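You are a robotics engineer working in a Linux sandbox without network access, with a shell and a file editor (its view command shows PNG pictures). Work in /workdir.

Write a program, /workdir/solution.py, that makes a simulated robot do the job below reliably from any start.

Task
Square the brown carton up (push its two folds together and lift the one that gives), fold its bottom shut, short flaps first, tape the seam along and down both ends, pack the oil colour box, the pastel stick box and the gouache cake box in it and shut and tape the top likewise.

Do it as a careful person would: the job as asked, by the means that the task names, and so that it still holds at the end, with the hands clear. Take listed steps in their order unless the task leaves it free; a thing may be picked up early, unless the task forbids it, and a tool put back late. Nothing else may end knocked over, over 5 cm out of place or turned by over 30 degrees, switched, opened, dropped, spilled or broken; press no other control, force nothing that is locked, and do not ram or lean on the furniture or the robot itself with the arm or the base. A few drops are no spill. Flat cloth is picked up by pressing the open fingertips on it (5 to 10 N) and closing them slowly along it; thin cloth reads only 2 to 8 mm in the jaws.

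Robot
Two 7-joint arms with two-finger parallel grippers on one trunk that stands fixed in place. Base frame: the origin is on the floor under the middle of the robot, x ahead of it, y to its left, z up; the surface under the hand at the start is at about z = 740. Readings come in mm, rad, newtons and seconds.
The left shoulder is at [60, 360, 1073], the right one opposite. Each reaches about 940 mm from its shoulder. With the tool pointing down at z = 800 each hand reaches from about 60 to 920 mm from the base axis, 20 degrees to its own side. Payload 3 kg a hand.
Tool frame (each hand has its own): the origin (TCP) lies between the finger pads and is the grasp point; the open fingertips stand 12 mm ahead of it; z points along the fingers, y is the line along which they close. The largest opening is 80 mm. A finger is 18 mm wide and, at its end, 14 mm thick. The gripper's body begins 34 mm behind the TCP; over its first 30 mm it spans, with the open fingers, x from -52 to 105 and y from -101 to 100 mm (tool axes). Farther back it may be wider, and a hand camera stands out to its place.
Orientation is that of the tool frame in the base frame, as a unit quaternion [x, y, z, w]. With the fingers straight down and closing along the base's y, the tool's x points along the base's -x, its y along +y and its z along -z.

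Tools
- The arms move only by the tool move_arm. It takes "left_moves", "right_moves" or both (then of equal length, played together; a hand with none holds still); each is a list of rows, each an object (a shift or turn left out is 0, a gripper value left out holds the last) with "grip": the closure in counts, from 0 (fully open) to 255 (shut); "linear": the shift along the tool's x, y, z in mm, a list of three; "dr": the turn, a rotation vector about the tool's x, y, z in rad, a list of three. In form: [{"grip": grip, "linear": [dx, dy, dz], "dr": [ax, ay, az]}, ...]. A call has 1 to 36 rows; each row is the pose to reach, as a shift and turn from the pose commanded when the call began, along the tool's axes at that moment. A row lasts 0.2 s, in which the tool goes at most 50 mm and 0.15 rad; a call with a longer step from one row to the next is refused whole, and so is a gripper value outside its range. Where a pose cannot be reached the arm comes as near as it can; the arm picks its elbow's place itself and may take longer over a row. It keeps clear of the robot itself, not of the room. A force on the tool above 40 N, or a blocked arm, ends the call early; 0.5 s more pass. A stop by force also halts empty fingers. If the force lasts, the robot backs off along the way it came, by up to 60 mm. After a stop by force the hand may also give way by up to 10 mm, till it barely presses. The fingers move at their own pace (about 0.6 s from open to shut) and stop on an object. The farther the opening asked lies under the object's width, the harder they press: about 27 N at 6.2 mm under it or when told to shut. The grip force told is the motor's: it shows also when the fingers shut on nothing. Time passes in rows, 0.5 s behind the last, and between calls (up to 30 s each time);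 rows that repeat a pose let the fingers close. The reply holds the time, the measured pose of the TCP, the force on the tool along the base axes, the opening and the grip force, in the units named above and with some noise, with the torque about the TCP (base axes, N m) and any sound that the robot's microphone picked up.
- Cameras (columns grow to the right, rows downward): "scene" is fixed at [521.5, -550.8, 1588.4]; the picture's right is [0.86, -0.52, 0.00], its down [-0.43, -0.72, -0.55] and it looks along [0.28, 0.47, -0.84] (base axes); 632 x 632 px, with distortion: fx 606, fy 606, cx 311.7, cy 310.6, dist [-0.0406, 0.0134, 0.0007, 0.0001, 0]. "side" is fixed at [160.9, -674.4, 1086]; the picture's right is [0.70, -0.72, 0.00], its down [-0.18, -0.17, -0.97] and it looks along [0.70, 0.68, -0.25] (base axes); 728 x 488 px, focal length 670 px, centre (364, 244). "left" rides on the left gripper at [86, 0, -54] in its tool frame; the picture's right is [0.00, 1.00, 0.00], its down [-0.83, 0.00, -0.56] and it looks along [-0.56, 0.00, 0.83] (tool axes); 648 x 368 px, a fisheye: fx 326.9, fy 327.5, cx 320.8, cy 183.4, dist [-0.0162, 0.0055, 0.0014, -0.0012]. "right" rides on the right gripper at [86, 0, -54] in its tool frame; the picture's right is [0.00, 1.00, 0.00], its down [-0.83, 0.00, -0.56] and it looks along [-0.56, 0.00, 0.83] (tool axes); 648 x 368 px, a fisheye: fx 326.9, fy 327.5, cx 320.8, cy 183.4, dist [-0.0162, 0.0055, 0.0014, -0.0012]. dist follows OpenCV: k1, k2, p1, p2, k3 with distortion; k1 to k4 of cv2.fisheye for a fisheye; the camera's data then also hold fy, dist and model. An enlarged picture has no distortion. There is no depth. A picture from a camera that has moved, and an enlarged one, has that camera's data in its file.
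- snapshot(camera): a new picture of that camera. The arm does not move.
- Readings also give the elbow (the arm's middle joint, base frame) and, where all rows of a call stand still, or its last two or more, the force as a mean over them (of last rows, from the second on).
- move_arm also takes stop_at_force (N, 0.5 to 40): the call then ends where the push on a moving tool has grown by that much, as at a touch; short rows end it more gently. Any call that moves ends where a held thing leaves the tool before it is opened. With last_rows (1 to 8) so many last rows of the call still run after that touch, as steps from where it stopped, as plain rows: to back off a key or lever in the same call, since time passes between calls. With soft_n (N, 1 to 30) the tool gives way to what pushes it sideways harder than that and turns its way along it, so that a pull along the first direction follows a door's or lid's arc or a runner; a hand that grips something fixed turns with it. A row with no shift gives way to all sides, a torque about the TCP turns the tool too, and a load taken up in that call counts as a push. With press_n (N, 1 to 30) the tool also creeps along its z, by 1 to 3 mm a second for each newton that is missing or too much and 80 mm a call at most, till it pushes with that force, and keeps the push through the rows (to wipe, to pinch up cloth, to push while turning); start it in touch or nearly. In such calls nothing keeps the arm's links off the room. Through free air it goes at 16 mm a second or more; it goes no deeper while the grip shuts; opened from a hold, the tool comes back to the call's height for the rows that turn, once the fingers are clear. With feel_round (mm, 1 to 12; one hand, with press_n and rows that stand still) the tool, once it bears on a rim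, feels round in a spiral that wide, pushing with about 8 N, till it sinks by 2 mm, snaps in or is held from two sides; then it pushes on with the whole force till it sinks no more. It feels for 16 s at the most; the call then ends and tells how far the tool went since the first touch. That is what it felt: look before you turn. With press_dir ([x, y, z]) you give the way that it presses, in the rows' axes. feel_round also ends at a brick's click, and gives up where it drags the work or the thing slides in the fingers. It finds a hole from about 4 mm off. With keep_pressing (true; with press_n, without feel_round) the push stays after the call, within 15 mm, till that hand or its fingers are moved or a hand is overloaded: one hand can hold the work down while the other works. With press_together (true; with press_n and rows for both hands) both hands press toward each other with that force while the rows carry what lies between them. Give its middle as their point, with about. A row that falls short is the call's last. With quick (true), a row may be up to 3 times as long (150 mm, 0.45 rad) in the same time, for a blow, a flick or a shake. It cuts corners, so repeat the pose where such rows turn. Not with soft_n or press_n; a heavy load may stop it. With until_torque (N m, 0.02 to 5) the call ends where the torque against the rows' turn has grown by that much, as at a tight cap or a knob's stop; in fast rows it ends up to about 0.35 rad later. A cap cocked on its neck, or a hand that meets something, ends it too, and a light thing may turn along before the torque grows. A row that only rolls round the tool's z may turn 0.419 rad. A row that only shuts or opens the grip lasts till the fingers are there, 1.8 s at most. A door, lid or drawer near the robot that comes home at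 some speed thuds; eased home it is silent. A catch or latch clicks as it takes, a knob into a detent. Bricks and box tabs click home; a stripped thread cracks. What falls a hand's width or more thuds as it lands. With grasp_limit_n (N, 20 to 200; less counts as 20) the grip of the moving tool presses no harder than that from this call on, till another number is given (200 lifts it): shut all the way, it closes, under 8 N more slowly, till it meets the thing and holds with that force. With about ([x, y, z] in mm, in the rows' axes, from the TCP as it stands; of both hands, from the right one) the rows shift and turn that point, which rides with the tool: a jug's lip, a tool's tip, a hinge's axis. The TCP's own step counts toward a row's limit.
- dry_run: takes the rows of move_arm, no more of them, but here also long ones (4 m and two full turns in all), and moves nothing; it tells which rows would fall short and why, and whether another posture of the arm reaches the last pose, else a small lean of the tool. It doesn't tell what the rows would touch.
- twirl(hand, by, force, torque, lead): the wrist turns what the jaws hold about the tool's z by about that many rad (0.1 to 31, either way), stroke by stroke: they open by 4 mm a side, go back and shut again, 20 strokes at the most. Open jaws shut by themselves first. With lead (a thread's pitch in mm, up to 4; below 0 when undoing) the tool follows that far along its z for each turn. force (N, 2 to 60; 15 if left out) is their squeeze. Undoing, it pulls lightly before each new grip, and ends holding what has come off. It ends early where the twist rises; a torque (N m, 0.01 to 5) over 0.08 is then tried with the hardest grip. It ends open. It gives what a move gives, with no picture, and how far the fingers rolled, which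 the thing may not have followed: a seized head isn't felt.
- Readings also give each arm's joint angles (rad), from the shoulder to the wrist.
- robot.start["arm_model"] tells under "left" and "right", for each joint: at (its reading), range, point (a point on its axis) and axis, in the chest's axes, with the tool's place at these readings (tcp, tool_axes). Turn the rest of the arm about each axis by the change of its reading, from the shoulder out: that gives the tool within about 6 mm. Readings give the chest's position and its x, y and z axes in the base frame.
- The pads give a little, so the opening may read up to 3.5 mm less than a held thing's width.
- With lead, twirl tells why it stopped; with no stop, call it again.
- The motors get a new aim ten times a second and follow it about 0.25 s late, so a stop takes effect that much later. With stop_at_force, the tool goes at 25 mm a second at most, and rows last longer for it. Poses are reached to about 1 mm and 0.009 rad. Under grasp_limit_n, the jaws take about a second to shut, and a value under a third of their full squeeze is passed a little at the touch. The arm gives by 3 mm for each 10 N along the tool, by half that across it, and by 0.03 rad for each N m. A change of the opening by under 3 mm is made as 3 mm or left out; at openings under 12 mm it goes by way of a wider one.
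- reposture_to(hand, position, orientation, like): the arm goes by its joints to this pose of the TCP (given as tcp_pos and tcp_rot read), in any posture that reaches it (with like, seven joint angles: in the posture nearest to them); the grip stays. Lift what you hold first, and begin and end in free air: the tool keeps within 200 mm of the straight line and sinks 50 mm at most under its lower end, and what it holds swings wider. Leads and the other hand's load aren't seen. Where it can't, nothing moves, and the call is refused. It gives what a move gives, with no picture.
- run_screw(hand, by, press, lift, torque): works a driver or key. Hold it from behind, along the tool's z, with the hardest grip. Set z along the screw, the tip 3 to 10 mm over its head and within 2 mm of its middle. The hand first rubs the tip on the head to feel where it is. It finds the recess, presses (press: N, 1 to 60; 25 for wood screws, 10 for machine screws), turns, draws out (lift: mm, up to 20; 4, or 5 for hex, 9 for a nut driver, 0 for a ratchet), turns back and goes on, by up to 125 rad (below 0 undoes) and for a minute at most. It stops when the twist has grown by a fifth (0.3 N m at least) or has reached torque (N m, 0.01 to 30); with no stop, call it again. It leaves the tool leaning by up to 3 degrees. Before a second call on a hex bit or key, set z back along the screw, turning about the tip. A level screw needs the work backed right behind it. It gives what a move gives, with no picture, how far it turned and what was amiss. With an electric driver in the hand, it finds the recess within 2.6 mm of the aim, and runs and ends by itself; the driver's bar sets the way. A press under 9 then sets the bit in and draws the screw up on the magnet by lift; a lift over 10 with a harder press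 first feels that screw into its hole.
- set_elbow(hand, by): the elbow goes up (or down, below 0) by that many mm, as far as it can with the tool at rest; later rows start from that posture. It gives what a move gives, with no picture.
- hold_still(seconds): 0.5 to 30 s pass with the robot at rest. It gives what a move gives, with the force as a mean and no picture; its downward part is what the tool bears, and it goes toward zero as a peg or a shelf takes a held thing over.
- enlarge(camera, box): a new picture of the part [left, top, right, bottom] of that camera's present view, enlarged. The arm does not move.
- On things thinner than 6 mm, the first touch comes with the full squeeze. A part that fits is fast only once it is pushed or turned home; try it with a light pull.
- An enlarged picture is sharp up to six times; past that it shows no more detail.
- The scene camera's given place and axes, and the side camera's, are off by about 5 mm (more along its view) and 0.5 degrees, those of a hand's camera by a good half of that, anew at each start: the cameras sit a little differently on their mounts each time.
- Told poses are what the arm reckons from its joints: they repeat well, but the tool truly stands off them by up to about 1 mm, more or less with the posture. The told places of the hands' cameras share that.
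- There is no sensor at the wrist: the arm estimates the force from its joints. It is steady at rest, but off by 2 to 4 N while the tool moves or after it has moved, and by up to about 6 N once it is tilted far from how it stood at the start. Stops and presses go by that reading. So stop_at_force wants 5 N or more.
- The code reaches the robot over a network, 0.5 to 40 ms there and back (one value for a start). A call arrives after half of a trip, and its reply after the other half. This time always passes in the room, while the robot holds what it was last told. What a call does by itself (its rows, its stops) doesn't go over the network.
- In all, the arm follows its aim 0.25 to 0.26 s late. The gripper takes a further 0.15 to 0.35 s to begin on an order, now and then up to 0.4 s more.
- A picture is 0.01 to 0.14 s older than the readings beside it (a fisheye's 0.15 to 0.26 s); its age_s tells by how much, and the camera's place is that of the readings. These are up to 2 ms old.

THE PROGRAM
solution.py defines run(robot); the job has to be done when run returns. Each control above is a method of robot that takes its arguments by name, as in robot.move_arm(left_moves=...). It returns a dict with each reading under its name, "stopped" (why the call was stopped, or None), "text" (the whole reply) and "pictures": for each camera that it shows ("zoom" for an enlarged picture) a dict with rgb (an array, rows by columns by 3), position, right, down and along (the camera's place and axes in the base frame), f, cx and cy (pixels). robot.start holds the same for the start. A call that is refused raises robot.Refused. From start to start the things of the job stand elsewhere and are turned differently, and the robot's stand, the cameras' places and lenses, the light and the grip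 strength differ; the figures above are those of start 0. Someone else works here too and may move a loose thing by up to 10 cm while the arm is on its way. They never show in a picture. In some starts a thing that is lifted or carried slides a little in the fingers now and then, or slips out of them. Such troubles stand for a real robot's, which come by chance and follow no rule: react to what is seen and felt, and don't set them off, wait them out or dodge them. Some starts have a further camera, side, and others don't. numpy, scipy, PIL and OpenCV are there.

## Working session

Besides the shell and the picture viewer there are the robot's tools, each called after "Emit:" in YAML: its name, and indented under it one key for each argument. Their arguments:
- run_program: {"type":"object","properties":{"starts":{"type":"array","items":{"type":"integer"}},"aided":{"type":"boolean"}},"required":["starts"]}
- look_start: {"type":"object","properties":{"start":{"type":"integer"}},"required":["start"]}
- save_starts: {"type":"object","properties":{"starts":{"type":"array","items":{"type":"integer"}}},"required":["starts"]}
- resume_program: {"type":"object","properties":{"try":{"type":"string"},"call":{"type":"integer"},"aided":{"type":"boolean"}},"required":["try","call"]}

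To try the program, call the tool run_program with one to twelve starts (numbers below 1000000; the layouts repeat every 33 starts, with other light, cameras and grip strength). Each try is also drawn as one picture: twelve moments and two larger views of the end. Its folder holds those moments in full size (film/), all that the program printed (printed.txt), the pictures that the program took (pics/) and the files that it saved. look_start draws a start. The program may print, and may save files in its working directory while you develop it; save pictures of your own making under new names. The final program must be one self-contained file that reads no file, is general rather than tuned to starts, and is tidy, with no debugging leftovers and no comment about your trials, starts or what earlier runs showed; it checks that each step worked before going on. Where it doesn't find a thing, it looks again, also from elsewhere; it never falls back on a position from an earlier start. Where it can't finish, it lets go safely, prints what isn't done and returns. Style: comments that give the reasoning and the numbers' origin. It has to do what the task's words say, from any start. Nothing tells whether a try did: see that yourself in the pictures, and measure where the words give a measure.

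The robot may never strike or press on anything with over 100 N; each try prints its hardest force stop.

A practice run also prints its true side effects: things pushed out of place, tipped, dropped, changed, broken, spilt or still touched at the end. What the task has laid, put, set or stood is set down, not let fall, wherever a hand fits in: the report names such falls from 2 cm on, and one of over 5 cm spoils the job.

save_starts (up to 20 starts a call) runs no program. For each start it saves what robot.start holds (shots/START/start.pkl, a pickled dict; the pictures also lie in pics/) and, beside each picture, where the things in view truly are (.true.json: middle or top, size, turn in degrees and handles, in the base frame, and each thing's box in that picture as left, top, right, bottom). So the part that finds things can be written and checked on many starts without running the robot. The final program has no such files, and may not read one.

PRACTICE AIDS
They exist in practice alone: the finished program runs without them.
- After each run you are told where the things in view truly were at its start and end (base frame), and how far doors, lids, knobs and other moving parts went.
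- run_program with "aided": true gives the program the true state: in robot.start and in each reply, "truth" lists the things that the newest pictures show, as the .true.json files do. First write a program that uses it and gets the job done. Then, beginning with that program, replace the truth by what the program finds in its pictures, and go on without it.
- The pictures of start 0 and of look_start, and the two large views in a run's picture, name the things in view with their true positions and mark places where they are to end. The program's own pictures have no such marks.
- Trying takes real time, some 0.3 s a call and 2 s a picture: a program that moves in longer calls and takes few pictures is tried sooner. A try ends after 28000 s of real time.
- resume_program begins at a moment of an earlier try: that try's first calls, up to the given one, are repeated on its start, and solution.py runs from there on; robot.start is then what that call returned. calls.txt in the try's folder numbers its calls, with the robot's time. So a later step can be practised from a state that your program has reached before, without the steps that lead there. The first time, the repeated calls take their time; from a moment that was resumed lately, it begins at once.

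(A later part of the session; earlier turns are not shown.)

```bash
cd /workdir; cat src/a_base.py
```

```text
"""Erect a flat carton, tape its bottom, pack three paint boxes, tape its top.

Lengths are in mm, angles in degrees, forces in N; poses are (position, rotation matrix) in the base frame.
"""
from contextlib import suppress
from dataclasses import dataclass, field

import cv2
import numpy as np
from scipy.optimize import minimize
from scipy.spatial.transform import Rotation

# ---------------------------------------------------------------- the things and the robot

TABLE = 740.0                      # height of the bench, from the task's description

# The carton. Creases lie in the middle of the card, so they are a card's thickness wider than the inside.
CARD = 3.6
LENGTH, WIDTH = 220.0, 150.0       # walls from crease to crease
END, SIDE = 111.6, 76.6            # from the middle to the hinges of the short and of the long flaps
FLAP = 75.0
WALL = 96.0                        # height of the long walls
SHORT_DROP = 4.0                   # the short flaps are hinged a card's thickness lower, to lie under the long ones
FLAT_SIZE = (2 * FLAP + WALL, LENGTH + WIDTH)
RIM_UPRIGHT = TABLE + CARD / 2 + WALL        # long flaps' hinges, with the carton on its shut bottom
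RIM_INVERTED = TABLE + FLAP + 1.0 + WALL     # and with it standing on its open top flaps

# The boxes, lowest of the pile first: length, width, height.
BOXES = {'oil colour box': (125.0, 52.0, 30.0), 'pastel stick box': (95.0, 50.0, 26.0),
         'gouache cake box': (110.0, 44.0, 22.0)}

# The tape gun in its own axes: origin in the middle of its outline, x to the nose, z across its flat sides.
GUN_LEVEL = TABLE + 29.0                     # its middle plane when it lies on its side
GUN_GRIP = np.array([-39.0, -17.5, 0.0])     # at the front end of the handle, which ends at -27
GUN_ROLL = np.array([34.0, 10.0, 25.0])      # the middle of the roll's upper side
GUN_ROLLER = np.array([140.5, -51.0, 0.0])
ROLLER_RADIUS = 12.0

TIP = 12.5                         # fingertips ahead of the TCP
FINGER = 9.0                       # half a finger's width
OUTWARD = {'left': 1, 'right': -1}
SHOULDER = {'left': np.array([60.0, 360.0, 1073.0]), 'right': np.array([60.0, -360.0, 1073.0])}
HANDS = ('left', 'right')
DOWN = np.diag([-1.0, 1.0, -1.0])  # fingers down, closing along y, camera on the robot's side
UP = np.array([0.0, 0.0, 1.0])


class Trouble(Exception):
    """A step did not go as planned."""


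class Slipped(Trouble):
    """What the fingers held has left them."""


class OutOfReach(Trouble):
    """An arm came to the end of a joint's range."""


# ---------------------------------------------------------------- geometry

def vec(*values):
    return np.array(values, float)


def unit(v):
    return np.asarray(v, float) / np.linalg.norm(v)


def cos_sin(angle):
    return np.cos(np.radians(angle)), np.sin(np.radians(angle))


def rot(axis, angle):
    return Rotation.from_euler(axis, angle, degrees=True).as_matrix()


def wrap(angle, around=0.0, period=360.0):
    return (angle - around + period / 2) % period - period / 2 + around


def bearing(v):
    return np.degrees(np.arctan2(v[1], v[0]))


def pointing_down(yaw, lean=0.0):
    """Fingers down, turned by yaw; a positive lean raises the camera's side, a negative one lowers it."""
    return rot('z', yaw) @ rot('y', lean) @ DOWN


def in_reach(hand, position, rotation):
    """Whether the wrist's centre, 210 behind the TCP and 88 toward the arm, stays 10 short of the stretched arm."""
    wrist = position - 210 * rotation[:, 2] - SHOULDER[hand]
    along = wrist @ rotation[:, 2]
    return np.hypot(along, np.sqrt(wrist @ wrist - along ** 2) - 88) < 705


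@dataclass
class Place:
    """A point and a turn about the vertical: the axes in which a step's moves are laid out."""
    origin: np.ndarray
    yaw: float

    @property
    def turn(self):
        return rot('z', self.yaw)

    def at(self, x, y, z=0.0):
        return self.origin + self.turn @ vec(x, y, z)

    def pose(self, position, rotation):
        return self.at(*position), self.turn @ rotation

    def local(self, points):
        return (points - self.origin) @ self.turn

    def is_near(self, other, distance, angle):
        return np.linalg.norm((self.origin - other.origin)[:2]) < distance and abs(wrap(self.yaw - other.yaw)) < angle


@dataclass
class Standing(Place):
    """The carton on end: origin in the middle of its upper rim, x along the seam and away from the robot."""
    skew: float = 0.0                                                # by how much it is out of square
    flaps: np.ndarray = field(default_factory=lambda: np.zeros(4))   # near, far, right, left; 0 upright, 90 shut


# ---------------------------------------------------------------- the arms

def counts(opening):
    return int(round(255 * (1 - np.clip(opening, 0, 80) / 80)))


class Arms:
    """Moves the hands along poses given in the base frame, and keeps the last readings."""

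    def __init__(self, robot):
        self.robot = robot
        self.last = robot.start
        self.aim = {hand: self.pose(hand) for hand in HANDS}     # rows count from the pose last commanded
        self.holding = dict.fromkeys(HANDS)
        self.heard = ''

    def pose(self, hand):
        return (np.array(self.last[hand + '_tcp_pos'], float),
                Rotation.from_quat(self.last[hand + '_tcp_rot']).as_matrix())

    def force(self, hand):
        return np.array(self.last[hand + '_contact_force'], float)

    def opening(self, hand):
        return self.last[hand + '_opening']

    def _call(self, method, **arguments):
        self.last = getattr(self.robot, method)(**arguments)
        self.heard += ' '.join(line for line in self.last['text'].split('\n') if line.startswith('heard'))

    def _steps(self, ways, step, turn):
        """Cuts the hands' ways into rows, so that both reach each of their way points together."""
        here = {hand: self.aim[hand] for hand in ways}
        steps = []
        for points in zip(*ways.values()):
            legs = {}
            for hand, (position, rotation) in zip(ways, points):
                p, r = here[hand]
                here[hand] = (p if position is None else position, r if rotation is None else rotation)
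                legs[hand] = (p, here[hand][0] - p, r, Rotation.from_matrix(here[hand][1] @ r.T).as_rotvec())
            n = max(max(np.linalg.norm(shift) / step, np.degrees(np.linalg.norm(spin)) / turn)
                    for _, shift, _, spin in legs.values())
            n = max(1, int(np.ceil(n)))
            steps += [{hand: (p + shift * i / n, Rotation.from_rotvec(spin * i / n).as_matrix() @ r)
                       for hand, (p, shift, r, spin) in legs.items()} for i in range(1, n + 1)]
        return steps

    def _row(self, hand, pose, opening):
        p, r = self.aim[hand]
        row = {'linear': (r.T @ (pose[0] - p)).tolist(), 'dr': Rotation.from_matrix(r.T @ pose[1]).as_rotvec().tolist()}
        return row if opening is None else {**row, 'grip': counts(opening)}

    def move(self, ways, step=45.0, turn=8.0, opening=None, until_force=None):
        """Plays {hand: [(position, rotation), ...]}, at most step mm and turn degrees a row; None keeps what is.

        With until_force it tells whether a touch ended the move; any other stop raises Trouble.
        """
        steps = self._steps(ways, step, turn)
        options = {} if until_force is None else {'stop_at_force': until_force}
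        restarts = 0
        while steps:
            batch = steps[:36]
            rows = {hand + '_moves': [self._row(hand, s[hand], opening) for s in batch] for hand in ways}
            self._call('move_arm', **rows, **options)
            stopped = self.last['stopped'] or ''
            if not stopped and 'out of reach' not in self.last['text']:
                self.aim.update(batch[-1])
                steps = steps[36:]
                continue
            self.aim.update({hand: self.pose(hand) for hand in ways})
            if 'left the tool' in stopped:
                hand = 'left' if 'left hand' in stopped else 'right'
                if self.holding[hand] or restarts > 3:
                    self.holding[hand] = None
                    raise Slipped(f'something slipped from the {hand} hand')
                # Shut fingers that push card count as holding it, and stop when it parts from them: just go on.
                restarts += 1
                gaps = [sum(np.linalg.norm(s[hand][0] - self.aim[hand][0]) for hand in ways) for s in batch]
                rest = steps[int(np.argmin(gaps)):]
                steps = self._steps({hand: [s[hand] for s in rest] for hand in ways}, step, turn)
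            elif stopped and until_force is not None:
                return True
            else:
                raise Trouble(stopped) if stopped else OutOfReach('a pose was out of reach')
        return False

    def go(self, hand, *way, **options):
        return self.move({hand: way}, **options)

    def both(self, pose, *stations, **options):
        """Moves both hands through pose(hand, *station) for each station."""
        return self.move({hand: [pose(hand, *station) for station in stations] for hand in HANDS}, **options)

    def shift(self, hand, by, **options):
        return self.go(hand, (self.aim[hand][0] + by, None), **options)

    def trim(self, *hands):
        """In free air, takes the readings for the aim, so that the arm's small lag is not carried into fine work."""
        self.aim.update({hand: self.pose(hand) for hand in hands})

    def grip(self, hand, opening, limit=200):
        """A limit on the force stays, and slows the fingers, until it is lifted by 200."""
        self._call('move_arm', **{hand + '_moves': [{'grip': counts(opening)}]}, grasp_limit_n=limit)

    def rest(self, seconds=0.5):
        self._call('hold_still', seconds=seconds)

    def yaw(self, hand):
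        """The yaw of a hand that points down, counted on past 180 as its last joint has it."""
        position, rotation = self.aim[hand]
        by_joint = OUTWARD[hand] * np.degrees(self.last[hand + '_joint angles'][6]) + bearing(position - SHOULDER[hand])
        return wrap(bearing(rotation[:, 1]) - 90, by_joint)

    def swing(self, hand, position, yaw, lean=0.0):
        """The way to a downward pose that turns the hand the way round that its last joint allows."""
        p0, r0 = self.aim[hand]
        yaw0, lean0 = self.yaw(hand), np.degrees(np.arcsin(r0[2, 0]))
        yaw = wrap(yaw, bearing(position - SHOULDER[hand]) - 45 * OUTWARD[hand])     # the joint runs from -209 to 119
        return [(p0 + (position - p0) * k, pointing_down(yaw0 + (yaw - yaw0) * k, lean0 + (lean - lean0) * k))
                for k in (1 / 3, 2 / 3, 1)]

    def travel(self, hand, position, yaw, lean=0.0, **options):
        self.travel_together({hand: (position, yaw, lean)}, **options)

    def travel_together(self, goals, **options):
        """Through free air to {hand: (position, yaw, lean)}; an arm that has wound itself up starts afresh."""
        with suppress(OutOfReach):
            self.move({hand: self.swing(hand, *goal) for hand, goal in goals.items()}, **options)
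            # With the upper arm upright, joints 1 and 3 are in line and may creep against each other.
            if all(abs(self.last[hand + '_joint angles'][2]) < 1.9 for hand in goals):
                return
        self.park(*goals)
        self.move({hand: self.swing(hand, *goal) for hand, goal in goals.items()}, **options)

    def park(self, *hands):
        """Up and aside, and into the plain elbow-up posture, from which every step's poses are well in range."""
        for hand in hands:
            side = OUTWARD[hand]
            home, yaw = vec(500, side * 380, 1100), -side * 45
            p = self.aim[hand][0]
            # What is left undone here by a joint at its end, the change of posture makes up for.
            with suppress(OutOfReach):
                self.go(hand, (vec(p[0], p[1], max(p[2], 1000)), None))
            with suppress(OutOfReach):
                self.go(hand, *self.swing(hand, home, yaw), opening=None if self.holding[hand] else 80)
            if np.linalg.norm(self.aim[hand][0] - home) > 1 or abs(self.last[hand + '_joint angles'][2]) > 0.4:
                self._call('reposture_to', hand=hand, position=home.tolist(),
                           orientation=Rotation.from_matrix(pointing_down(yaw)).as_quat().tolist(),
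                           like=[0.0, -0.2, 0.0, 2.2, 0.0, 1.1, -np.pi / 4])
                self.trim(hand)
```

```bash
cd /workdir; sed -n 1,400p src/c_steps.py
```

```text
# ---------------------------------------------------------------- room on the bench

def outline(place, length, width, spacing=8.0):
    """Points all over a rectangle."""
    x, y = np.meshgrid(*(np.linspace(-s / 2, s / 2, int(s / spacing) + 2) for s in (length, width)))
    return place.origin + np.column_stack([x.ravel(), y.ravel(), 0 * x.ravel()]) @ place.turn.T


def clearance(points, rectangles):
    """The least distance, seen from above, from the points to any (place, length, width)."""
    gaps = [np.linalg.norm(np.maximum(np.abs(place.local(points)[:, :2]) - vec(length, width) / 2, 0), axis=1).min()
            for place, length, width in rectangles]
    return min(gaps, default=1e3)


PACK_LEAN = 22.0       # at this lean the hand, 166 across camera and motor, passes between the spread flaps
PACK_OFFSET = 9.0      # and this far toward its camera from the carton's middle it has equal room on both sides
SHELF = 250.0          # boxes wait left of this y, clear of the flat carton and of the hands that turn it over


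class Job:
    """The steps of the task. Each looks before it acts and checks what it did."""

    def __init__(self, robot):
        self.arms = Arms(robot)
        self.eyes = Eyes(robot, self.arms)
        self.edge = self.left_end = self.spot = None
        self.flat = self.sleeve = self.carton = None      # the carton while it is flat, lies open, stands
        self.gun = self.gun_home = None                   # the gun, and its own place while it is away from there
        self.boxes = {}                                   # those that are not packed yet
        self.squeeze = 19.0                               # mm by which each hand pushes into its fold: about 28 N
        self.passes = 0                                   # of the gun over the seam at hand

    def survey(self):
        self.edge, self.left_end, self.flat, self.gun, self.boxes = self.eyes.survey()
        # The carton is to stand near the front edge, away from the instruction card, but not so near the robot that
        # the gun's arm is cramped; a little turned, which brings its far end nearer the right shoulder.
        self.spot = Place(vec(max(self.edge + 126, 628), -55, 0), -6.0)

    def back_off(self):
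        """Sets down what the hands hold and takes them out of the way, so that a step can begin afresh."""
        arms = self.arms
        for hand in HANDS:
            with suppress(Trouble):
                if arms.holding[hand] == 'gun':
                    arms.shift(hand, max(self.carton.origin[2] + 260 - arms.aim[hand][0][2], 0) * UP, step=25)
                    self.return_gun()
                elif arms.holding[hand]:
                    arms.shift(hand, (TABLE + 14 - arms.aim[hand][0][2]) * UP, step=5, until_force=7)
                    arms.holding[hand] = None
                    arms.grip(hand, min(arms.opening(hand) + 25, 80))
            with suppress(Trouble):
                arms.shift(hand, -60 * arms.aim[hand][1][:, 2], step=20)
            with suppress(Trouble):
                arms.park(hand)

    # ------------------------------------------------------------ boxes

    def obstacles(self, but):
        things = [(place, *BOXES[name][:2]) for name, place in self.boxes.items() if name != but]
        return things + ([(self.flat, *FLAT_SIZE)] if self.flat else [])

    def box_grasp(self, name, lean, offsets):
        """The left hand's grasp across a box with most room for the fingers: (position, yaw, room), or None."""
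        box, (_, width, _) = self.boxes[name], BOXES[name]
        best = None
        for yaw in (box.yaw, box.yaw + 180):
            joint = wrap(yaw - bearing(box.origin - SHOULDER['left']), -45)
            for offset in offsets:
                hand = Place(Place(box.origin, yaw).at(-offset, 0, -3), yaw)     # pads on the upper 15 mm of the box
                if not -198 < joint < 108 or not all(
                        in_reach('left', hand.at(0, 0, z), pointing_down(yaw, lean)) for z in (0, 100)):
                    continue
                fingers = np.vstack([outline(Place(hand.at(0, s * (width / 2 + 19), 0), yaw), 22, 20) for s in (-1, 1)])
                room = clearance(fingers, self.obstacles(name))
                score = min(room, 8) - 0.1 * abs(offset) - 0.005 * abs(joint + 90)
                if best is None or score > best[0]:
                    best = (score, hand.origin, yaw, room)
        return best and best[1:]

    def any_grasp(self, name):
        for lean in (0.0, PACK_LEAN):
            grasp = self.box_grasp(name, lean, (0, 12, -12, 24, -24))
            if grasp and grasp[2] > 2:
                return lean, (0, 12, -12, 24, -24)
        return None

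    def pick(self, name, lean, offsets):
        """Lifts a box with the left hand. Tells how the hand's yaw and place relate to the box; None if it failed."""
        arms, (_, width, _) = self.arms, BOXES[name]
        for _ in range(4):
            grasp = self.box_grasp(name, lean, offsets)
            if not grasp:
                return None
            position, yaw, _ = grasp
            arms.travel('left', position + 100 * UP, yaw, lean, opening=width + 20)
            expected, self.boxes[name] = self.boxes[name], self.eyes.box(name, self.boxes[name])
            if np.linalg.norm(self.boxes[name].origin - expected.origin) < 15:
                break
        grasp = self.box_grasp(name, lean, offsets)
        if not grasp or grasp[2] < 1:
            return None
        position, yaw, _ = grasp
        arms.trim('left')
        arms.travel('left', position + 32 * UP, yaw, lean)
        if not arms.go('left', (position, None), step=10, until_force=10):
            arms.grip('left', 0, limit=20)           # the gentlest grip there is
            if width - 5.5 < arms.opening('left') < width + 2:
                arms.holding['left'] = name
                with suppress(Slipped):
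                    arms.go('left', (position + 45 * UP, None), step=15)
                    return Place(self.boxes[name].origin, yaw).local(position)
            arms.grip('left', width + 20)
        arms.go('left', (position + 100 * UP, None))
        self.boxes[name] = self.eyes.box(name, self.boxes[name])
        return None

    def release(self, name, position):
        """Lowers the held box the last bit, gently in case it sits lower in the fingers than thought, and lets go."""
        self.arms.go('left', (position, None), step=5, until_force=7)
        self.arms.holding['left'] = None
        self.arms.grip('left', BOXES[name][1] + 14)

    def shelf_place(self, name):
        """The nearest place on the left that leaves room round the box for the open fingers."""
        length, width, height = BOXES[name]
        gap = self.left_end + 10          # the next bench, which is as high, begins 20 from this one
        places = [Place(vec(x, y, TABLE + height), 0.0) for y in np.arange(SHELF + 5, SHELF + 300, 10)
                  for x in np.arange(self.edge + 85, 795, 20) if abs(y - gap) > width / 2 + 2]
        return next(p for p in places if clearance(outline(p, length - 20, width + 60), self.obstacles(name)) > 22)

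    def is_shelved(self, name):
        box = self.boxes[name]
        grasp = self.box_grasp(name, PACK_LEAN, (PACK_OFFSET,))
        return outline(box, *BOXES[name][:2])[:, 1].min() > SHELF - 35 and grasp and grasp[2] > 5

    def shelve(self, name, lean, offsets):
        held = self.pick(name, lean, offsets)
        if held is None:
            return
        target = self.shelf_place(name)
        yaw = 180.0 if lean or wrap(self.arms.yaw('left') + 90, 45) < 0 else 0.0
        position = Place(target.origin, yaw).at(*held)
        try:
            self.arms.travel('left', position + 45 * UP, yaw, lean)
            self.arms.go('left', (position + 12 * UP, None), step=20)
            self.release(name, position)
            self.boxes[name] = target
        except Slipped:
            self.boxes[name] = Place(self.arms.pose('left')[0] * vec(1, 1, 0) + target.origin[2] * UP, 0.0)
        self.arms.go('left', (self.arms.aim['left'][0] * vec(1, 1, 0) + 870 * UP, None), opening=80)
        self.boxes[name] = self.eyes.box(name, self.boxes[name])

    def draw_nearer(self, name):
        """Slides a box that cannot be grasped toward the left shoulder, or out of a jam, under a leaning fingertip."""
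        arms, box, lean = self.arms, self.boxes[name], 40.0

        def pose(hand, point, heading):
            rotation = pointing_down(heading + 180, lean)
            return point - TIP * rotation[:, 2] + FINGER * rotation[:, 0], rotation

        def plan():
            others, options = self.obstacles(name), []
            for hand in HANDS:
                heading = bearing(box.origin - SHOULDER[hand])
                if not in_reach(hand, *pose(hand, box.origin, heading)):
                    continue
                start_gap = min(clearance(outline(box, *BOXES[name][:2]), others), 6)
                for direction in range(0, 360, 15):
                    for distance in range(15, 200, 15):
                        end = Place(Place(box.origin, direction).at(distance, 0), box.yaw)
                        points = outline(end, *BOXES[name][:2])
                        gap = clearance(points, others)
                        if (gap < max(start_gap, 1) or not in_reach(hand, *pose(hand, end.origin, heading))
                                or points[:, 0].min() < self.edge + 15 or end.origin[0] > box.origin[0] + 5):
                            break
                        far = np.linalg.norm((end.origin - SHOULDER['left'])[:2])
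                        options.append((max(far, 745) - 2 * min(gap, 45) + 0.05 * distance + 20 * (hand == 'right'),
                                        hand, heading, end))
            if not options:
                raise Trouble(f'the {name} can be neither grasped nor slid')
            return min(options, key=lambda option: option[0])[1:]

        hand, heading, _ = plan()
        arms.park('left' if hand == 'right' else 'right')
        above = Place(box.origin, heading).at(-70, 0, 110)
        arms.travel(hand, above, heading + 180, 20, opening=80)
        box = self.boxes[name] = self.eyes.box(name, box, hand)
        planned, heading, end = plan()
        if planned == hand:
            arms.travel(hand, pose(hand, box.origin + 25 * UP, heading)[0], heading + 180, lean, opening=2)
            arms.trim(hand)
            # 3.5 mm give about 8 N: the fingers' friction is twice the bench's, so the box follows.
            arms.go(hand, pose(hand, box.origin + 6 * UP, heading), step=8)
            arms.go(hand, pose(hand, box.origin - 3.5 * UP, heading), step=2.5)
            arms.go(hand, pose(hand, end.origin - 3.5 * UP, heading), step=15)
            arms.go(hand, pose(hand, end.origin + 30 * UP, heading), step=20)
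            arms.travel(hand, Place(end.origin, heading).at(-70, 0, 110), heading + 180, 20, opening=80)
            self.boxes[name] = self.eyes.box(name, end, hand)
        if hand == 'right':
            arms.park('right')

    def clear_bench(self):
        """Puts the boxes aside: the carton needs their room, and some lie too far off to be taken as packing needs."""
        for _ in range(14):
            waiting = sorted((name for name in self.boxes if not self.is_shelved(name)),
                             key=lambda name: np.linalg.norm(self.boxes[name].origin - SHOULDER['left']))
            if not waiting:
                return self.arms.park('left')
            ready = [name for name in waiting if self.any_grasp(name)]
            if ready:
                self.shelve(ready[0], *self.any_grasp(ready[0]))
            else:
                self.draw_nearer(waiting[0])
        raise Trouble('the boxes could not be put aside')

    # ------------------------------------------------------------ from flat to standing

    def lay_out_flat(self):
        """Slides the flat carton under the right hand's fingertips to where each hand has one fold before it."""
        arms = self.arms
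        target = Place(vec(max(self.edge + 115, 660), -12, TABLE), 0.0)
        for _ in range(8):
            self.flat = flat = self.eyes.flat(self.flat)
            turn = wrap(target.yaw - flat.yaw)
            if np.linalg.norm(flat.origin - target.origin) < 18 and abs(turn) < 4:
                return
            turn = np.clip(1.25 * turn, -120, 120)     # it lags behind the fingers' turn by about a quarter
            yaw = 20 - turn / 2
            arms.travel('right', flat.at(0, 0, 60), yaw, opening=80)
            arms.trim('right')
            press = (12.4 + TIP - 6) * UP             # 6 mm into its top layer are about 14 N
            arms.go('right', (flat.origin + press + 10 * UP, None), step=12)
            arms.go('right', (flat.origin + press, None), step=2)
            # Its corners swing 222 out, so a large turn is made near the front edge, away from the instruction card.
            pivot = target.origin if abs(turn) < 25 else vec(self.edge + 125, target.origin[1], TABLE)
            arms.go('right', (pivot + press, None), (None, pointing_down(yaw + turn / 2)),
                    (None, pointing_down(yaw + turn)), (target.origin + press, None), step=20, turn=5)
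            arms.shift('right', 60 * UP)
            self.flat = target
        raise Trouble('the flat carton could not be slid into place')

    def square_up(self, angle):
        """Pushes the folds together, lifts the one that gives, and opens the sleeve from this angle to past square.

        A crease springs back to about half of its largest bend, so the sleeve is opened far past 90. For that it
        rests on its lower middle crease as a diamond; its two lower walls rise by `left` and `right` degrees.
        """
        arms = self.arms
        crease = Place(self.sleeve.at(0, -LENGTH / 2, 3.5), self.sleeve.yaw)

        def finger(hand, left, right, press, above=0.0):
            folds = {'left': LENGTH * vec(0, *cos_sin(left)), 'right': WIDTH * vec(0, *cos_sin(180 - right))}
            inward = unit(folds['right'] - folds['left']) * OUTWARD[hand]
            # Past 40 degrees the hand leans out, or its body would meet the upper wall that rises beside it.
            lean = max(0, (right if hand == 'left' else left) - 40)
            rotation = pointing_down(-90 * OUTWARD[hand], -lean)
            on_side = rotation @ vec(FINGER + 3, 0, -9.5 if hand == 'left' else -6)    # the fold bulges by 3
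            return crease.pose(folds[hand] + on_side + press * inward + above * UP, rotation)

        def level(angle, press):
            cos, sin = cos_sin(angle)
            left = np.degrees(np.arctan2(WIDTH * sin, LENGTH + WIDTH * cos))
            return left, angle - left, press

        for hand in HANDS:       # both fingers of a hand stand within the 88 mm that the walls are high
            above, rotation = finger(hand, 0, angle, -14, 70)
            arms.travel(hand, above, crease.yaw - 90 * OUTWARD[hand], np.degrees(np.arcsin(rotation[2, 0])), opening=37)
        arms.trim(*HANDS)
        arms.both(finger, (0, angle, -14, 20))
        arms.both(finger, (0, angle, -14), step=8)
        if self.flat:
            arms.both(finger, (0, 1, self.squeeze), step=5)
            arms.both(finger, (2.5, 1, self.squeeze), (5, 2, self.squeeze), step=4)
            arms.both(finger, (8, 6, 14), level(40, 6), step=10)
            if (arms.force('left') - arms.force('right')) @ crease.turn[:, 1] / 2 > 14:
                arms.both(finger, (3, 2, 3), (0, 1, -14), (0, 1, -14, 70), step=10)
                self.squeeze = min(self.squeeze + 2.5, 23.5)      # the hands stop at 40 N
                return
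        else:
            arms.both(finger, (0, angle + 5, 6), level(angle + 20, 5), step=8)
        arms.both(finger, *(level(a, np.interp(a, (60, 105), (4, 2))) for a in (60, 90, 105, 120, 131) if a > angle + 20), step=10)
        # Ease it down on its long wall while its spring still holds it between the fingers.
        arms.both(finger, (36, 80, 2), (28, 72, 2), (19, 67, 2), (10, 64, 2), step=10, turn=4)
        arms.both(finger, (9, 64, -12), (9, 64, -35, 10), (9, 64, -45, 50), step=10)

    def stand_up(self, angle):
        """Takes the lying sleeve by its upper bottom flap and stands it bottom up, with the seam away from the robot."""
        arms, sleeve = self.arms, self.sleeve
        cos, sin = cos_sin(angle)
        level = rot('y', -90) @ pointing_down(90)           # pointing away from the robot, closing up and down
        depth = 26.0
        grasp = vec(-WALL / 2 - FLAP + depth, -WIDTH * cos, WIDTH * sin + 5)
        arms.travel('right', sleeve.at(-110, -120, 260), 90, opening=50)
        arms.go('right', sleeve.pose(grasp + vec(-65, -100, 70), rot('y', -45) @ pointing_down(90)),
                sleeve.pose(grasp + vec(-60, 0, 0), level))
        arms.go('right', sleeve.pose(grasp, level), step=20)
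        arms.grip('right', 0, limit=20)
        if not 1.5 < arms.opening('right') < 6:
            arms.grip('right', 50)
            raise Trouble('the flap was missed')
        arms.holding['right'] = 'carton'
        # It is still 17 out of square. The first short flap will square it, which turns it by that and shifts it.
        place = Place(self.spot.at(-6, -20), self.spot.yaw + 15)
        foot = place.at(-21, -SIDE + 3, RIM_INVERTED + FLAP - depth)
        arms.go('right', sleeve.pose(grasp + 80 * UP, level), step=30)
        arms.go('right', (vec(foot[0] - 30, 30, 1020), rot('y', -45) @ pointing_down(90)),
                (vec(foot[0] + 15, -20, 1015), pointing_down(90)), (foot + 35 * UP, pointing_down(place.yaw)), step=35, turn=6)
        arms.go('right', (foot - 8 * UP, None), step=5, until_force=7)
        arms.holding['right'] = None
        arms.grip('right', 34)
        arms.shift('right', 80 * UP)
        self.carton = Standing(place.at(0, 0, RIM_INVERTED), place.yaw, -17.0)

    def erect(self):
        for _ in range(6):
            if self.carton:
                return self.look()
            angle = 2.0
            if self.sleeve:
                self.sleeve, angle = self.eyes.lying(self.sleeve)
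                self.flat = Place(self.sleeve.at(0, -WIDTH / 2), self.sleeve.yaw) if angle < 9 else None
                self.arms.park(*HANDS)
            if self.flat:
                self.lay_out_flat()
                self.sleeve, angle = Place(self.flat.at(0, WIDTH / 2), self.flat.yaw), 1.0
            if angle < 60:
                self.square_up(angle)
                self.arms.park(*HANDS)
            else:
                self.stand_up(angle)
        raise Trouble('the carton does not open')

    # ------------------------------------------------------------ shutting an end

    def look(self, flaps=None, hands=HANDS):
        """Measures the standing carton anew; flaps are the angles that they should have by now."""
        if flaps is not None:
            self.carton.flaps = vec(*flaps)
        self.carton = self.eyes.standing(self.carton, hands)
        return self.carton

    def make_way(self, for_hand):
        other = 'right' if for_hand == 'left' else 'left'
        self.arms.go(other, (self.carton.at(-50, OUTWARD[other] * 260, 200), None))

    def crease_short_flap(self, hand):
        """Bends the near (left hand) or far (right hand) short flap in to 120, so that it stays at about 60.

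        The empty carton slides under half a newton, so the fingertips bear down on the flap's edge as they lead it.
        The hand works 33 off the middle, where a long flap passes between its body and its camera.
        """
        arms, carton, side = self.arms, self.carton, OUTWARD[hand]
        index = 0 if hand == 'left' else 1
        across = rot('z', carton.skew)
        hinge = vec(-side * END, 0, -SHORT_DROP) + across @ vec(0, side * 33, 0)
        rotation = pointing_down(-90 * side)

        def on_edge(angle, above=0.0):
            cos, sin = cos_sin(angle)
            press = np.interp(angle, (20, 45), (3, 0))
            point = across @ vec(side * (FLAP * sin - CARD / 2 * cos - 4), 0, FLAP * cos + CARD / 2 * sin)
            return carton.pose(hinge + point + (TIP - press + above) * UP, rotation)

        begin = carton.flaps[index]
        if begin < 30:
            self.make_way(hand)
            arms.travel(hand, on_edge(begin, 35)[0], carton.yaw - 90 * side, opening=2)
            arms.trim(hand)
            arms.go(hand, on_edge(begin, 8), step=20)
            arms.go(hand, *(on_edge(a) for a in np.linspace(begin, 90, 13)), step=8)
            arms.go(hand, *(on_edge(a, 4) for a in (75, 60, 45)), on_edge(45, 80), step=20)
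            flaps = carton.flaps.copy()
            flaps[index] = 45
            carton.origin = carton.at(0, -1.5 * carton.skew)
            carton.yaw, carton.skew = carton.yaw + carton.skew, 0.2 * carton.skew
            carton = self.look(flaps)
        # A second stroke, on its face, bends it further. Deeper, the camera's stalk would meet the long flap.
        def on_face(angle, above=0.0):
            cos, sin = cos_sin(min(angle, 90))
            inward = 54 * sin - CARD / 2 * cos - 14        # the shut fingers are 28 thick; their inner edge leads
            below = 27 * cos_sin(max(angle - 90, 0))[1]    # and past 90 their outer one, 27 from the hinge
            return carton.pose(vec(-side * (END - inward), side * 33, -SHORT_DROP)
                               + (54 * cos + CARD / 2 * sin - below + TIP + above) * UP, rotation)

        begin = carton.flaps[index]
        self.make_way(hand)
        arms.travel(hand, on_face(begin, 60)[0], carton.yaw - 90 * side, opening=2)
        arms.trim(hand)
        arms.go(hand, on_face(begin, 10))
        arms.go(hand, *(on_face(a) for a in (*np.linspace(begin, 90, 5), 128)), step=8)
        arms.go(hand, on_face(90), on_face(70, 3), on_face(55, 10), on_face(55, 90), step=25)
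        flaps = carton.flaps.copy()
        flaps[index] = 60
        self.look(flaps)

    @staticmethod
    def pusher(hand, place, out, height):
```

```bash
cd /workdir; sed -n 400,771p src/c_steps.py; cat src/d_run.py
```

```text
    def pusher(hand, place, out, height):
        """The open fingertips against a wall or flap that stands `out` from the place's middle, on the hand's side."""
        rotation = pointing_down(-90 * OUTWARD[hand], -25)
        corner = vec(0, OUTWARD[hand] * (out + CARD / 2), height)
        return place.pose(corner - TIP * rotation[:, 2] + FINGER * rotation[:, 0], rotation)

    def slide(self, begin, end, half, height, clear, squeeze):
        """Comes down on both sides of the carton, squeezes it, and slides it from one Place to the other."""
        arms, above = self.arms, height + 70
        arms.travel_together({hand: (self.pusher(hand, begin, half + clear, above)[0], begin.yaw - 90 * OUTWARD[hand], -25)
                              for hand in HANDS}, opening=80)
        arms.trim(*HANDS)
        arms.both(self.pusher, (begin, half + clear, height))
        arms.both(self.pusher, (begin, half, height), (begin, half - squeeze, height), step=6)
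        stations = [Place(begin.origin + (end.origin - begin.origin) * k, begin.yaw + (end.yaw - begin.yaw) * k)
                    for k in np.linspace(0, 1, int(abs(end.yaw - begin.yaw) / 5) + 2)[1:]]
        arms.both(self.pusher, *((place, half - squeeze, height) for place in stations), step=12)
        arms.both(self.pusher, (end, half + 15, height), step=8)
        arms.both(self.pusher, (end, half + 30, above))

    def centre(self):
        """Takes the long flaps between both hands, which sets them upright, and slides the carton to its spot."""
        carton = self.carton
        spot = Place(self.spot.origin + carton.origin[2] * UP, self.spot.yaw)
        clear = 22 - 65 * np.sin(np.radians(min(carton.flaps[2:].min(), 0)))
        # The flaps come to bear on the short flaps' edges: about 2 degrees in if those stand, 6 if they are creased.
        self.slide(carton, spot, SIDE, 60, clear, 11 if carton.flaps[:2].min() > 45 else 8)
        self.carton = Standing(spot.origin, spot.yaw, carton.skew, carton.flaps)
        self.look([*carton.flaps[:2], 0, 0])

    def turn_round(self):
        """Turns the shut carton half round in three strokes, by its long walls, its ends and its long walls again."""
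        carton = self.carton
        spot = Place(self.spot.origin + carton.origin[2] * UP, self.spot.yaw)
        pivot = vec(max(self.edge + 135, 610), *spot.origin[1:])       # its corners swing 137 out
        # 3.5 mm give about 6 N, twice what the packed carton weighs.
        self.slide(carton, Place(pivot, 45), SIDE, -25, 18, 3.5)
        self.slide(Place(pivot, -45), Place(pivot, 45), END, -25, 18, 3.5)
        self.slide(Place(pivot, -45), spot, SIDE, -25, 18, 3.5)
        self.carton = Standing(spot.origin, spot.yaw, carton.skew, carton.flaps)
        self.look()

    def fold_long_flaps(self):
        """Folds the long flaps flat, one after the other. They come back to about 50, and keep the short ones down.

        They jam on the short flaps' edges unless those lie flat, so the left hand holds both of those down at first.
        Their creases take 0.45 N m, so they too are led by their edges, under about 12 N.
        """
        arms, carton = self.arms, self.carton
        near, far, right, left = carton.flaps

        def on_edge(hand, angle, press):
            side, (cos, sin), reach = OUTWARD[hand], cos_sin(angle), FLAP + 1 - press
            rotation = pointing_down(-90 * side, -42)
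            # The right hand works toward the far end, past the left one. The edge rolls over the fingertips by 9.
            point = vec(35 - 35 * side, side * (SIDE - reach * sin + CARD / 2 * cos), reach * cos + CARD / 2 * sin)
            return carton.pose(point - rotation @ vec(np.interp(angle, (40, 90), (2, -7)), 0, TIP), rotation)

        def lead(hand, begin, end):
            angles = np.linspace(begin, end, int(abs(end - begin) / 8) + 2)
            arms.go(hand, *(on_edge(hand, a, np.interp(a, (24, 60), (4.5, 0))) for a in angles), step=7)

        def take_up(hand, begin, end):
            arms.travel(hand, on_edge(hand, begin, -60)[0], carton.yaw - 90 * OUTWARD[hand], -42, opening=2)
            arms.trim(hand)
            arms.go(hand, on_edge(hand, begin, -10))
            lead(hand, begin, max(begin, end))

        def let_go(hand):
            arms.go(hand, *(on_edge(hand, a, 0) for a in (78, 68, 58)), on_edge(hand, 45, -4), on_edge(hand, 35, -15), step=10)
            arms.shift(hand, -100 * arms.aim[hand][1][:, 2])

        self.make_way('left')
        if right < 30:
            between = FLAP * (cos_sin(near)[1] - cos_sin(far)[1]) / 2
            arms.travel('left', carton.at(between, 33, 120), carton.yaw - 90, opening=80)
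            arms.trim('left')
            arms.go('left', (carton.at(between, 33, 62), None))
            arms.go('left', (carton.at(between, 33, 35), None), (carton.at(0, 33, 9), None), step=12)
        take_up('right', right, 40)
        if right < 30:
            arms.go('left', (carton.at(0, 36, 60), None), (carton.at(0, 40, 110), None), (carton.at(0, 120, 150), None))
        lead('right', max(right, 40), 88)
        take_up('left', left, 60)           # meanwhile the right hand's pressure keeps the carton from sliding
        let_go('right')
        lead('left', max(left, 60), 88)
        let_go('left')
        self.look([88, 88, 50, 50])

    def hold_seam(self):
        """Presses both long flaps flat at the near end, a fingertip on each, with the hand leaning out of the gun's way."""
        arms, carton = self.arms, self.carton
        rotation = pointing_down(0, -30)

        def at_height(z):
            return carton.pose(vec(-92, 0, z) - rotation @ vec(FINGER, 0, TIP), rotation)

        cos, sin = cos_sin(carton.flaps[2:].min())
        arms.travel('left', at_height(FLAP * cos + 50)[0], carton.yaw, -30, opening=max(2 * (SIDE - FLAP * sin) + 24, 46))
        arms.trim('left')
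        arms.go('left', at_height(FLAP * cos + 10))
        arms.go('left', at_height(min(FLAP * cos + 5, 20)), step=8)
        arms.go('left', at_height(-5), step=5, opening=46)      # about 18 N
        self.look([90, 90, 90, 90], ['right'])

    # ------------------------------------------------------------ taping

    def gun_raised(self, share):
        """The right hand's pose as it rolls the gun up from its side, about its nose, which stays on the bench.

        Lifted flat, the gun would twist in the fingers under its own weight. The handle rises by 26 degrees, to keep
        the hand's body off the bench, and swings toward the carton, to keep the wrist within reach.
        """
        home, foot = self.gun_home, GUN_ROLLER + (TABLE - GUN_LEVEL) * UP
        turn = rot('z', home.yaw - 40 * share) @ rot('y', 26 * share) @ rot('x', 72 * share)
        return home.at(*foot) + 9 * np.hypot(*turn[2, :2]) * UP + turn @ (GUN_GRIP - foot), turn @ DOWN

    def grasp_gun(self):
        """Takes the gun by its handle, and draws it back to its own place if it has left that."""
        arms = self.arms
        for _ in range(6):
            arms.travel('right', self.gun.at(*GUN_GRIP) + 190 * UP, self.gun.yaw, opening=44)
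            expected, self.gun = self.gun, self.eyes.gun(self.gun)
            if not self.gun.is_near(expected, 25, 15):
                continue
            self.gun_home = self.gun_home or self.gun
            grasp = self.gun.at(*GUN_GRIP)
            arms.travel('right', grasp + 45 * UP, self.gun.yaw)
            arms.trim('right')
            if not arms.go('right', (grasp, pointing_down(self.gun.yaw)), step=10, until_force=20):
                arms.grip('right', 0)       # the roller is 183 from the fingers: they need all their force
                if 18 < arms.opening('right') < 26:
                    arms.holding['right'] = 'gun'
                    if self.gun is not self.gun_home:
                        arms.go('right', *arms.swing('right', self.gun_raised(0)[0] + 2 * UP, self.gun_home.yaw), step=20, turn=5)
                    return
                arms.grip('right', 44)
            arms.go('right', (grasp + 110 * UP, None))
        raise Trouble('the tape gun could not be picked up')

    def release_gun(self):
        arms = self.arms
        arms.go('right', (self.gun_home.at(*GUN_GRIP), None), step=3, until_force=8)
        arms.holding['right'] = None
        arms.grip('right', 44)
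        arms.shift('right', 150 * UP)
        self.gun, self.gun_home = self.gun_home, None

    def return_gun(self):
        """Carries the gun low round the carton, sets its nose down and rolls it onto its side, as it lay."""
        arms, upright = self.arms, self.gun_raised(1)
        position, rotation = arms.aim['right']
        arms.go('right', (vec(position[0], min(position[1], self.carton.origin[1] - 190), position[2]), None),
                (upright[0] + 50 * UP, upright[1]), step=35, turn=7)
        arms.go('right', *map(self.gun_raised, np.linspace(1, 0.05, 10)), step=20)
        self.release_gun()

    def tape(self):
        """Draws the gun along the seam and down the near wall, and tips it onto its blade.

        The tape takes hold from about 5 N on. The handle prises the jaws open at 0.028 N m for each newton of their
        force, so the gun is aimed at the card along its own length. At the far wall there is no room for that: there
        it hangs, and only a strong grip can begin the strip on that wall. The roller is lifted round the edges, on
        which it would jam; the tape spans those few millimetres by itself.
        """
        arms, was_shut = self.arms, self.carton.flaps.min() > 80
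        self.hold_seam()
        carton = self.carton
        wall, top, tail = END + CARD / 2, CARD / 2, 60.0
        lever = GUN_ROLLER - GUN_GRIP

        def gun_at(x, z, pitch, y=-3.0):
            turn = rot('y', pitch) @ rot('x', 90)
            return carton.pose(vec(x, y, z) - turn @ lever, turn @ DOWN)

        def give(pitch, load):
            """The arm gives 0.3 mm/N, and through the gun's long lever 1 mm/N more across that lever."""
            across = vec(*cos_sin(pitch + 10.6)[::-1])
            return 0.3 * load + across * (across @ load)

        def rolling(x, z, normal, pitch, push=10.0, drag=3.0):
            """The roller pressed on the point (x, z), whose normal stands `normal` degrees up from +x."""
            cos, sin = cos_sin(normal)
            load = push * vec(cos, sin) + drag * vec(sin, -cos)
            return gun_at(*(vec(x, z) + ROLLER_RADIUS * vec(cos, sin) - give(pitch, load)), pitch)

        def bear_on(x, z, normal, pitch, least, tries):
            """Presses until the push is felt to be right, in case the gun sits in the fingers otherwise than thought."""
            nonlocal lever
            cos, sin = cos_sin(normal)
            unloaded = arms.force('right')
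            for _ in range(tries):
                arms.go('right', rolling(x, z, normal, pitch, drag=0), step=4)
                push = (arms.force('right') - unloaded) @ carton.turn @ vec(cos, 0, sin)
                if least < push < 15:
                    return
                deeper = np.clip(0.8 * (10 - push) * give(pitch, vec(cos, sin)) @ vec(cos, sin), -6, 5)
                lever = lever + deeper * vec(cos, 0, sin) @ rot('y', pitch) @ rot('x', 90)

        def pin(x, y, z, lean):
            rotation = pointing_down(-90, -lean)
            return carton.pose(vec(x, y, z) - rotation @ vec(FINGER, 0, TIP), rotation)

        arms.park('right')
        self.grasp_gun()
        strong = arms.last['right_grasp_force'] > 33
        arms.go('right', *map(self.gun_raised, np.linspace(0.1, 1, 10)), step=20)
        low = TABLE + 30 - carton.origin[2]
        arms.go('right', (arms.aim['right'][0] + 15 * UP, None), gun_at(100, low, 45, -260), gun_at(110, low, 85, -190),
                step=25, turn=7)
        if strong:
            arms.go('right', gun_at(134, 3 - tail, 85, -120), gun_at(134, 3 - tail, 85), step=25)
            bear_on(wall, 3 - tail, 0, 85, 3, 2)
            arms.go('right', rolling(wall, -5, 0, 85), gun_at(wall + 5, 4, 85), gun_at(wall + 9, 17, 85),
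                    gun_at(wall - 8, 21, 90), step=6)
        else:
            arms.go('right', gun_at(wall - 8, 26, 90, -130), gun_at(wall - 8, 26, 90), step=25)
        arms.heard = ''
        bear_on(wall - 8, top, 90, 90, 7, 5)
        arms.go('right', rolling(-20, top, 90, 90), step=8)
        if 'rip' not in arms.heard and not was_shut:
            raise Trouble('no tape came off the roll')
        # The tape holds the flaps now. The left hand clears the seam and pins the carton down beside it.
        arms.shift('left', vec(-10, 0, 30))
        arms.go('left', carton.pose(vec(-110, 130, 90), rot('x', -25) @ pointing_down(-45)), pin(0, 110, 60, 45),
                pin(0, 56, 12, 45), opening=2)
        arms.go('left', pin(0, 56, -3, 45), step=6)
        arms.go('right', rolling(3 - wall, top, 90, 90), gun_at(-wall - 4, 17, 90), step=8)
        arms.go('right', *(gun_at(-wall - 4 - 2 * i, 17 - i, 90 - 7 * i) for i in range(1, 11)), step=30)
        # From the middle, with both fingertips and about 18 N, the left hand can hold the carton against the roller.
        arms.go('left', pin(0, 56, 20, 45), pin(35, 0, 15, 8), opening=80)
        arms.go('left', pin(35, 0, -7, 8), step=6)
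        arms.go('right', gun_at(-wall - 22, -9, 20), step=6)
        bear_on(-wall, -9, 180, 20, 6, 3)
        arms.go('right', rolling(-wall, -tail, 180, 20, 11), step=6)
        arms.heard = ''
        arms.go('right', *(rolling(-wall, -tail, 180, pitch, 4, 0) for pitch in (20, 26, 32, 38, 44)), step=15)
        for pitch in (48, 52, 56, 60):
            if 'snap' not in arms.heard:
                arms.go('right', rolling(-wall, -tail, 180, pitch, 6, 0), step=8, turn=2.3)
        arms.go('right', gun_at(-145, -tail, 45), step=15)
        arms.go('left', pin(35, 0, 30, 8), pin(0, 200, 120, 8))
        # Not over the floor, where a slip would lose the gun: up, and along the carton's right side.
        arms.go('right', gun_at(-145, 25, 60), gun_at(-110, 25, 60, -130), gun_at(20, low + 45, 45, -200), step=30)
        self.passes += 1
        self.return_gun()

    def shut_and_tape(self):
        """Does what the upper end needs next, as it is seen, until it is taped."""
        for _ in range(12):
            if self.gun_home:                 # it has slipped
                self.grasp_gun()
                self.release_gun()
            near, far, right, left = self.carton.flaps
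            if min(right, left) > 80:         # nothing but tape keeps them so flat
                self.arms.park('left')
                near_end, seam, far_end = self.eyes.taped(self.carton)
                if near_end and seam and far_end:
                    break
                if self.passes > 3:
                    print('The tape does not show all along the seam and down both ends.')
                    break
                if near_end and not far_end:
                    self.arms.park('right')
                    self.turn_round()
            if min(right, left) > 35:
                self.tape()
                self.look()
            elif right > 30:
                self.fold_long_flaps()
            elif min(near, far) < 50:
                self.crease_short_flap('right' if far < 50 else 'left')
            else:
                self.centre()
                self.fold_long_flaps()
        else:
            raise Trouble('the flaps do not stay shut')
        self.passes = 0
        self.arms.park(*HANDS)

    # ------------------------------------------------------------ turning over and packing

    def turn_over(self):
        """Squeezes the long walls between both open hands and rolls the carton end over end."""
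        arms, carton = self.arms, self.carton
        if carton.origin[2] == RIM_UPRIGHT:
            return
        before = 849.0
        after = RIM_INVERTED + CARD / 2 + TABLE - before

        def palm(hand, place, height, roll, slope, out):
            side = OUTWARD[hand]
            # Camera below at first, above in the end; the wrist slopes up either way, to keep the arm off the bench.
            rotation = rot('y', roll) @ pointing_down(-90 * side, -90) @ rot('y', slope if roll < 90 else -slope)
            point = vec(0, side * (SIDE + CARD / 2 + out + FINGER * cos_sin(slope)[1]), height - place.origin[2])
            return place.pose(point - TIP * rotation[:, 2], rotation)

        arms.travel_together({hand: (carton.at(0, OUTWARD[hand] * 190, 60), carton.yaw - 90 * OUTWARD[hand], -45)
                              for hand in HANDS}, opening=80)
        arms.both(palm, (carton, before + 40, 0, 20, 60), (carton, before, 0, 10, 15))
        arms.trim(*HANDS)
        squeeze = -4.0                 # about 10 N from each side, ten times the carton's weight
        arms.both(palm, (carton, before, 0, 10, squeeze), step=4)
        # Its corners swing 156 from the fingers' line.
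        arms.both(palm, (carton, 915, 0, 0, squeeze), step=15, turn=4)
        arms.both(palm, (carton, 915, 90, 0, squeeze), (carton, 915, 180, 0, squeeze), turn=6)
        arms.both(palm, (self.spot, 860, 180, 10, squeeze), step=15, turn=3)
        arms.both(palm, (self.spot, after + 10, 180, 10, squeeze), step=15)
        arms.both(palm, (self.spot, after - 3, 180, 10, squeeze), step=4)
        arms.both(palm, (self.spot, after, 180, 10, 25), step=8)
        arms.both(palm, (self.spot, 960, 180, 10, 90), (self.spot, 1020, 91, 0, 110), (self.spot, 1020, 0, 50, 110))
        self.carton = Standing(self.spot.origin + RIM_UPRIGHT * UP, self.spot.yaw)
        self.look()

    def spread_long_flaps(self):
        """Bends both long flaps out to 52 at once, so that they stay out at over 20 and let a hand in."""
        arms, carton = self.arms, self.carton

        def spreader(hand, y, z):
            rotation = pointing_down(-90 * OUTWARD[hand], -10)
            return carton.pose(vec(0, OUTWARD[hand] * y, z) - TIP * rotation[:, 2] - FINGER * rotation[:, 0], rotation)

        arms.travel_together({hand: (spreader(hand, 64, 110)[0], carton.yaw - 90 * OUTWARD[hand], -10)
                              for hand in HANDS}, opening=80)
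        arms.both(spreader, (64, 55), step=20)
        arms.both(spreader, (75, 55), (100, 48), (122, 33), step=8)
        arms.both(spreader, (100, 48), (75, 60), (75, 110), (150, 170))
        self.look([0, 0, -23, -23])

    def put_in(self, name, floor):
        """Carries a box low to beside the carton, then up, over the flap and down onto the pile."""
        arms, carton, height = self.arms, self.carton, BOXES[name][2]
        arms.park(*HANDS)
        arms.travel('left', vec(650, 250, 1000), -110, PACK_LEAN)
        held = self.pick(name, PACK_LEAN, (PACK_OFFSET,))
        if held is None:
            return False
        yaw, level = carton.yaw - 90, vec(1, 1, 0)
        middle, beside = carton.at(0, PACK_OFFSET) * level, carton.at(0, 215) * level
        # The hand cannot go below 779 without touching the walls: the lowest box is let go 8 mm short.
        position = middle + max(779, floor + height + held[2]) * UP
        try:
            arms.travel('left', beside + arms.aim['left'][0][2] * UP, yaw, PACK_LEAN)
            arms.go('left', (beside + 950 * UP, None), (middle + 950 * UP, None), step=35)
            arms.trim('left')
            arms.go('left', (position + 15 * UP, pointing_down(yaw, PACK_LEAN)), step=15)
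            self.release(name, position)
        except Slipped:
            self.boxes[name] = Place(arms.aim['left'][0] * level + (TABLE + height) * UP, yaw)
        arms.go('left', (arms.aim['left'][0] * level + 980 * UP, None), step=25)
        box = self.eyes.packed(name, carton, floor)
        if box and np.abs(carton.local(box.origin)[:2]).max() < 70:
            return True
        self.boxes[name] = self.eyes.box(name, self.boxes[name])
        return False

    def pack(self):
        """Piles the boxes across the carton's middle: there the hand fits in, and the short flaps swing past them."""
        for _ in range(16):
            if not self.boxes:
                return self.centre()
            name = next(iter(self.boxes))
            floor = TABLE + CARD + sum(size[2] for other, size in BOXES.items() if other not in self.boxes)
            if self.carton.flaps[2:].max() > -17:
                self.spread_long_flaps()
            elif not self.is_shelved(name):
                self.clear_bench()
            else:
                if self.put_in(name, floor):
                    del self.boxes[name]
                self.look()
        raise Trouble('the boxes could not be packed')


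def run(robot):
    job = Job(robot)
    steps = [('finding the things', job.survey), ('making room', job.clear_bench), ('squaring the carton up', job.erect),
             ('shutting and taping its bottom', job.shut_and_tape), ('turning it over', job.turn_over),
             ('packing the boxes', job.pack), ('shutting and taping its top', job.shut_and_tape)]
    for index, (name, step) in enumerate(steps):
        for attempt in range(6):
            try:
                if attempt and job.carton:
                    job.look()
                step()
                break
            except (Trouble, robot.Refused) as trouble:
                print(f'While {name}: {trouble}')
                job.back_off()
        else:
            print('Not done: ' + ', '.join(name for name, _ in steps[index:]) + '.')
            return
    print('The carton is packed, shut and taped.')
```

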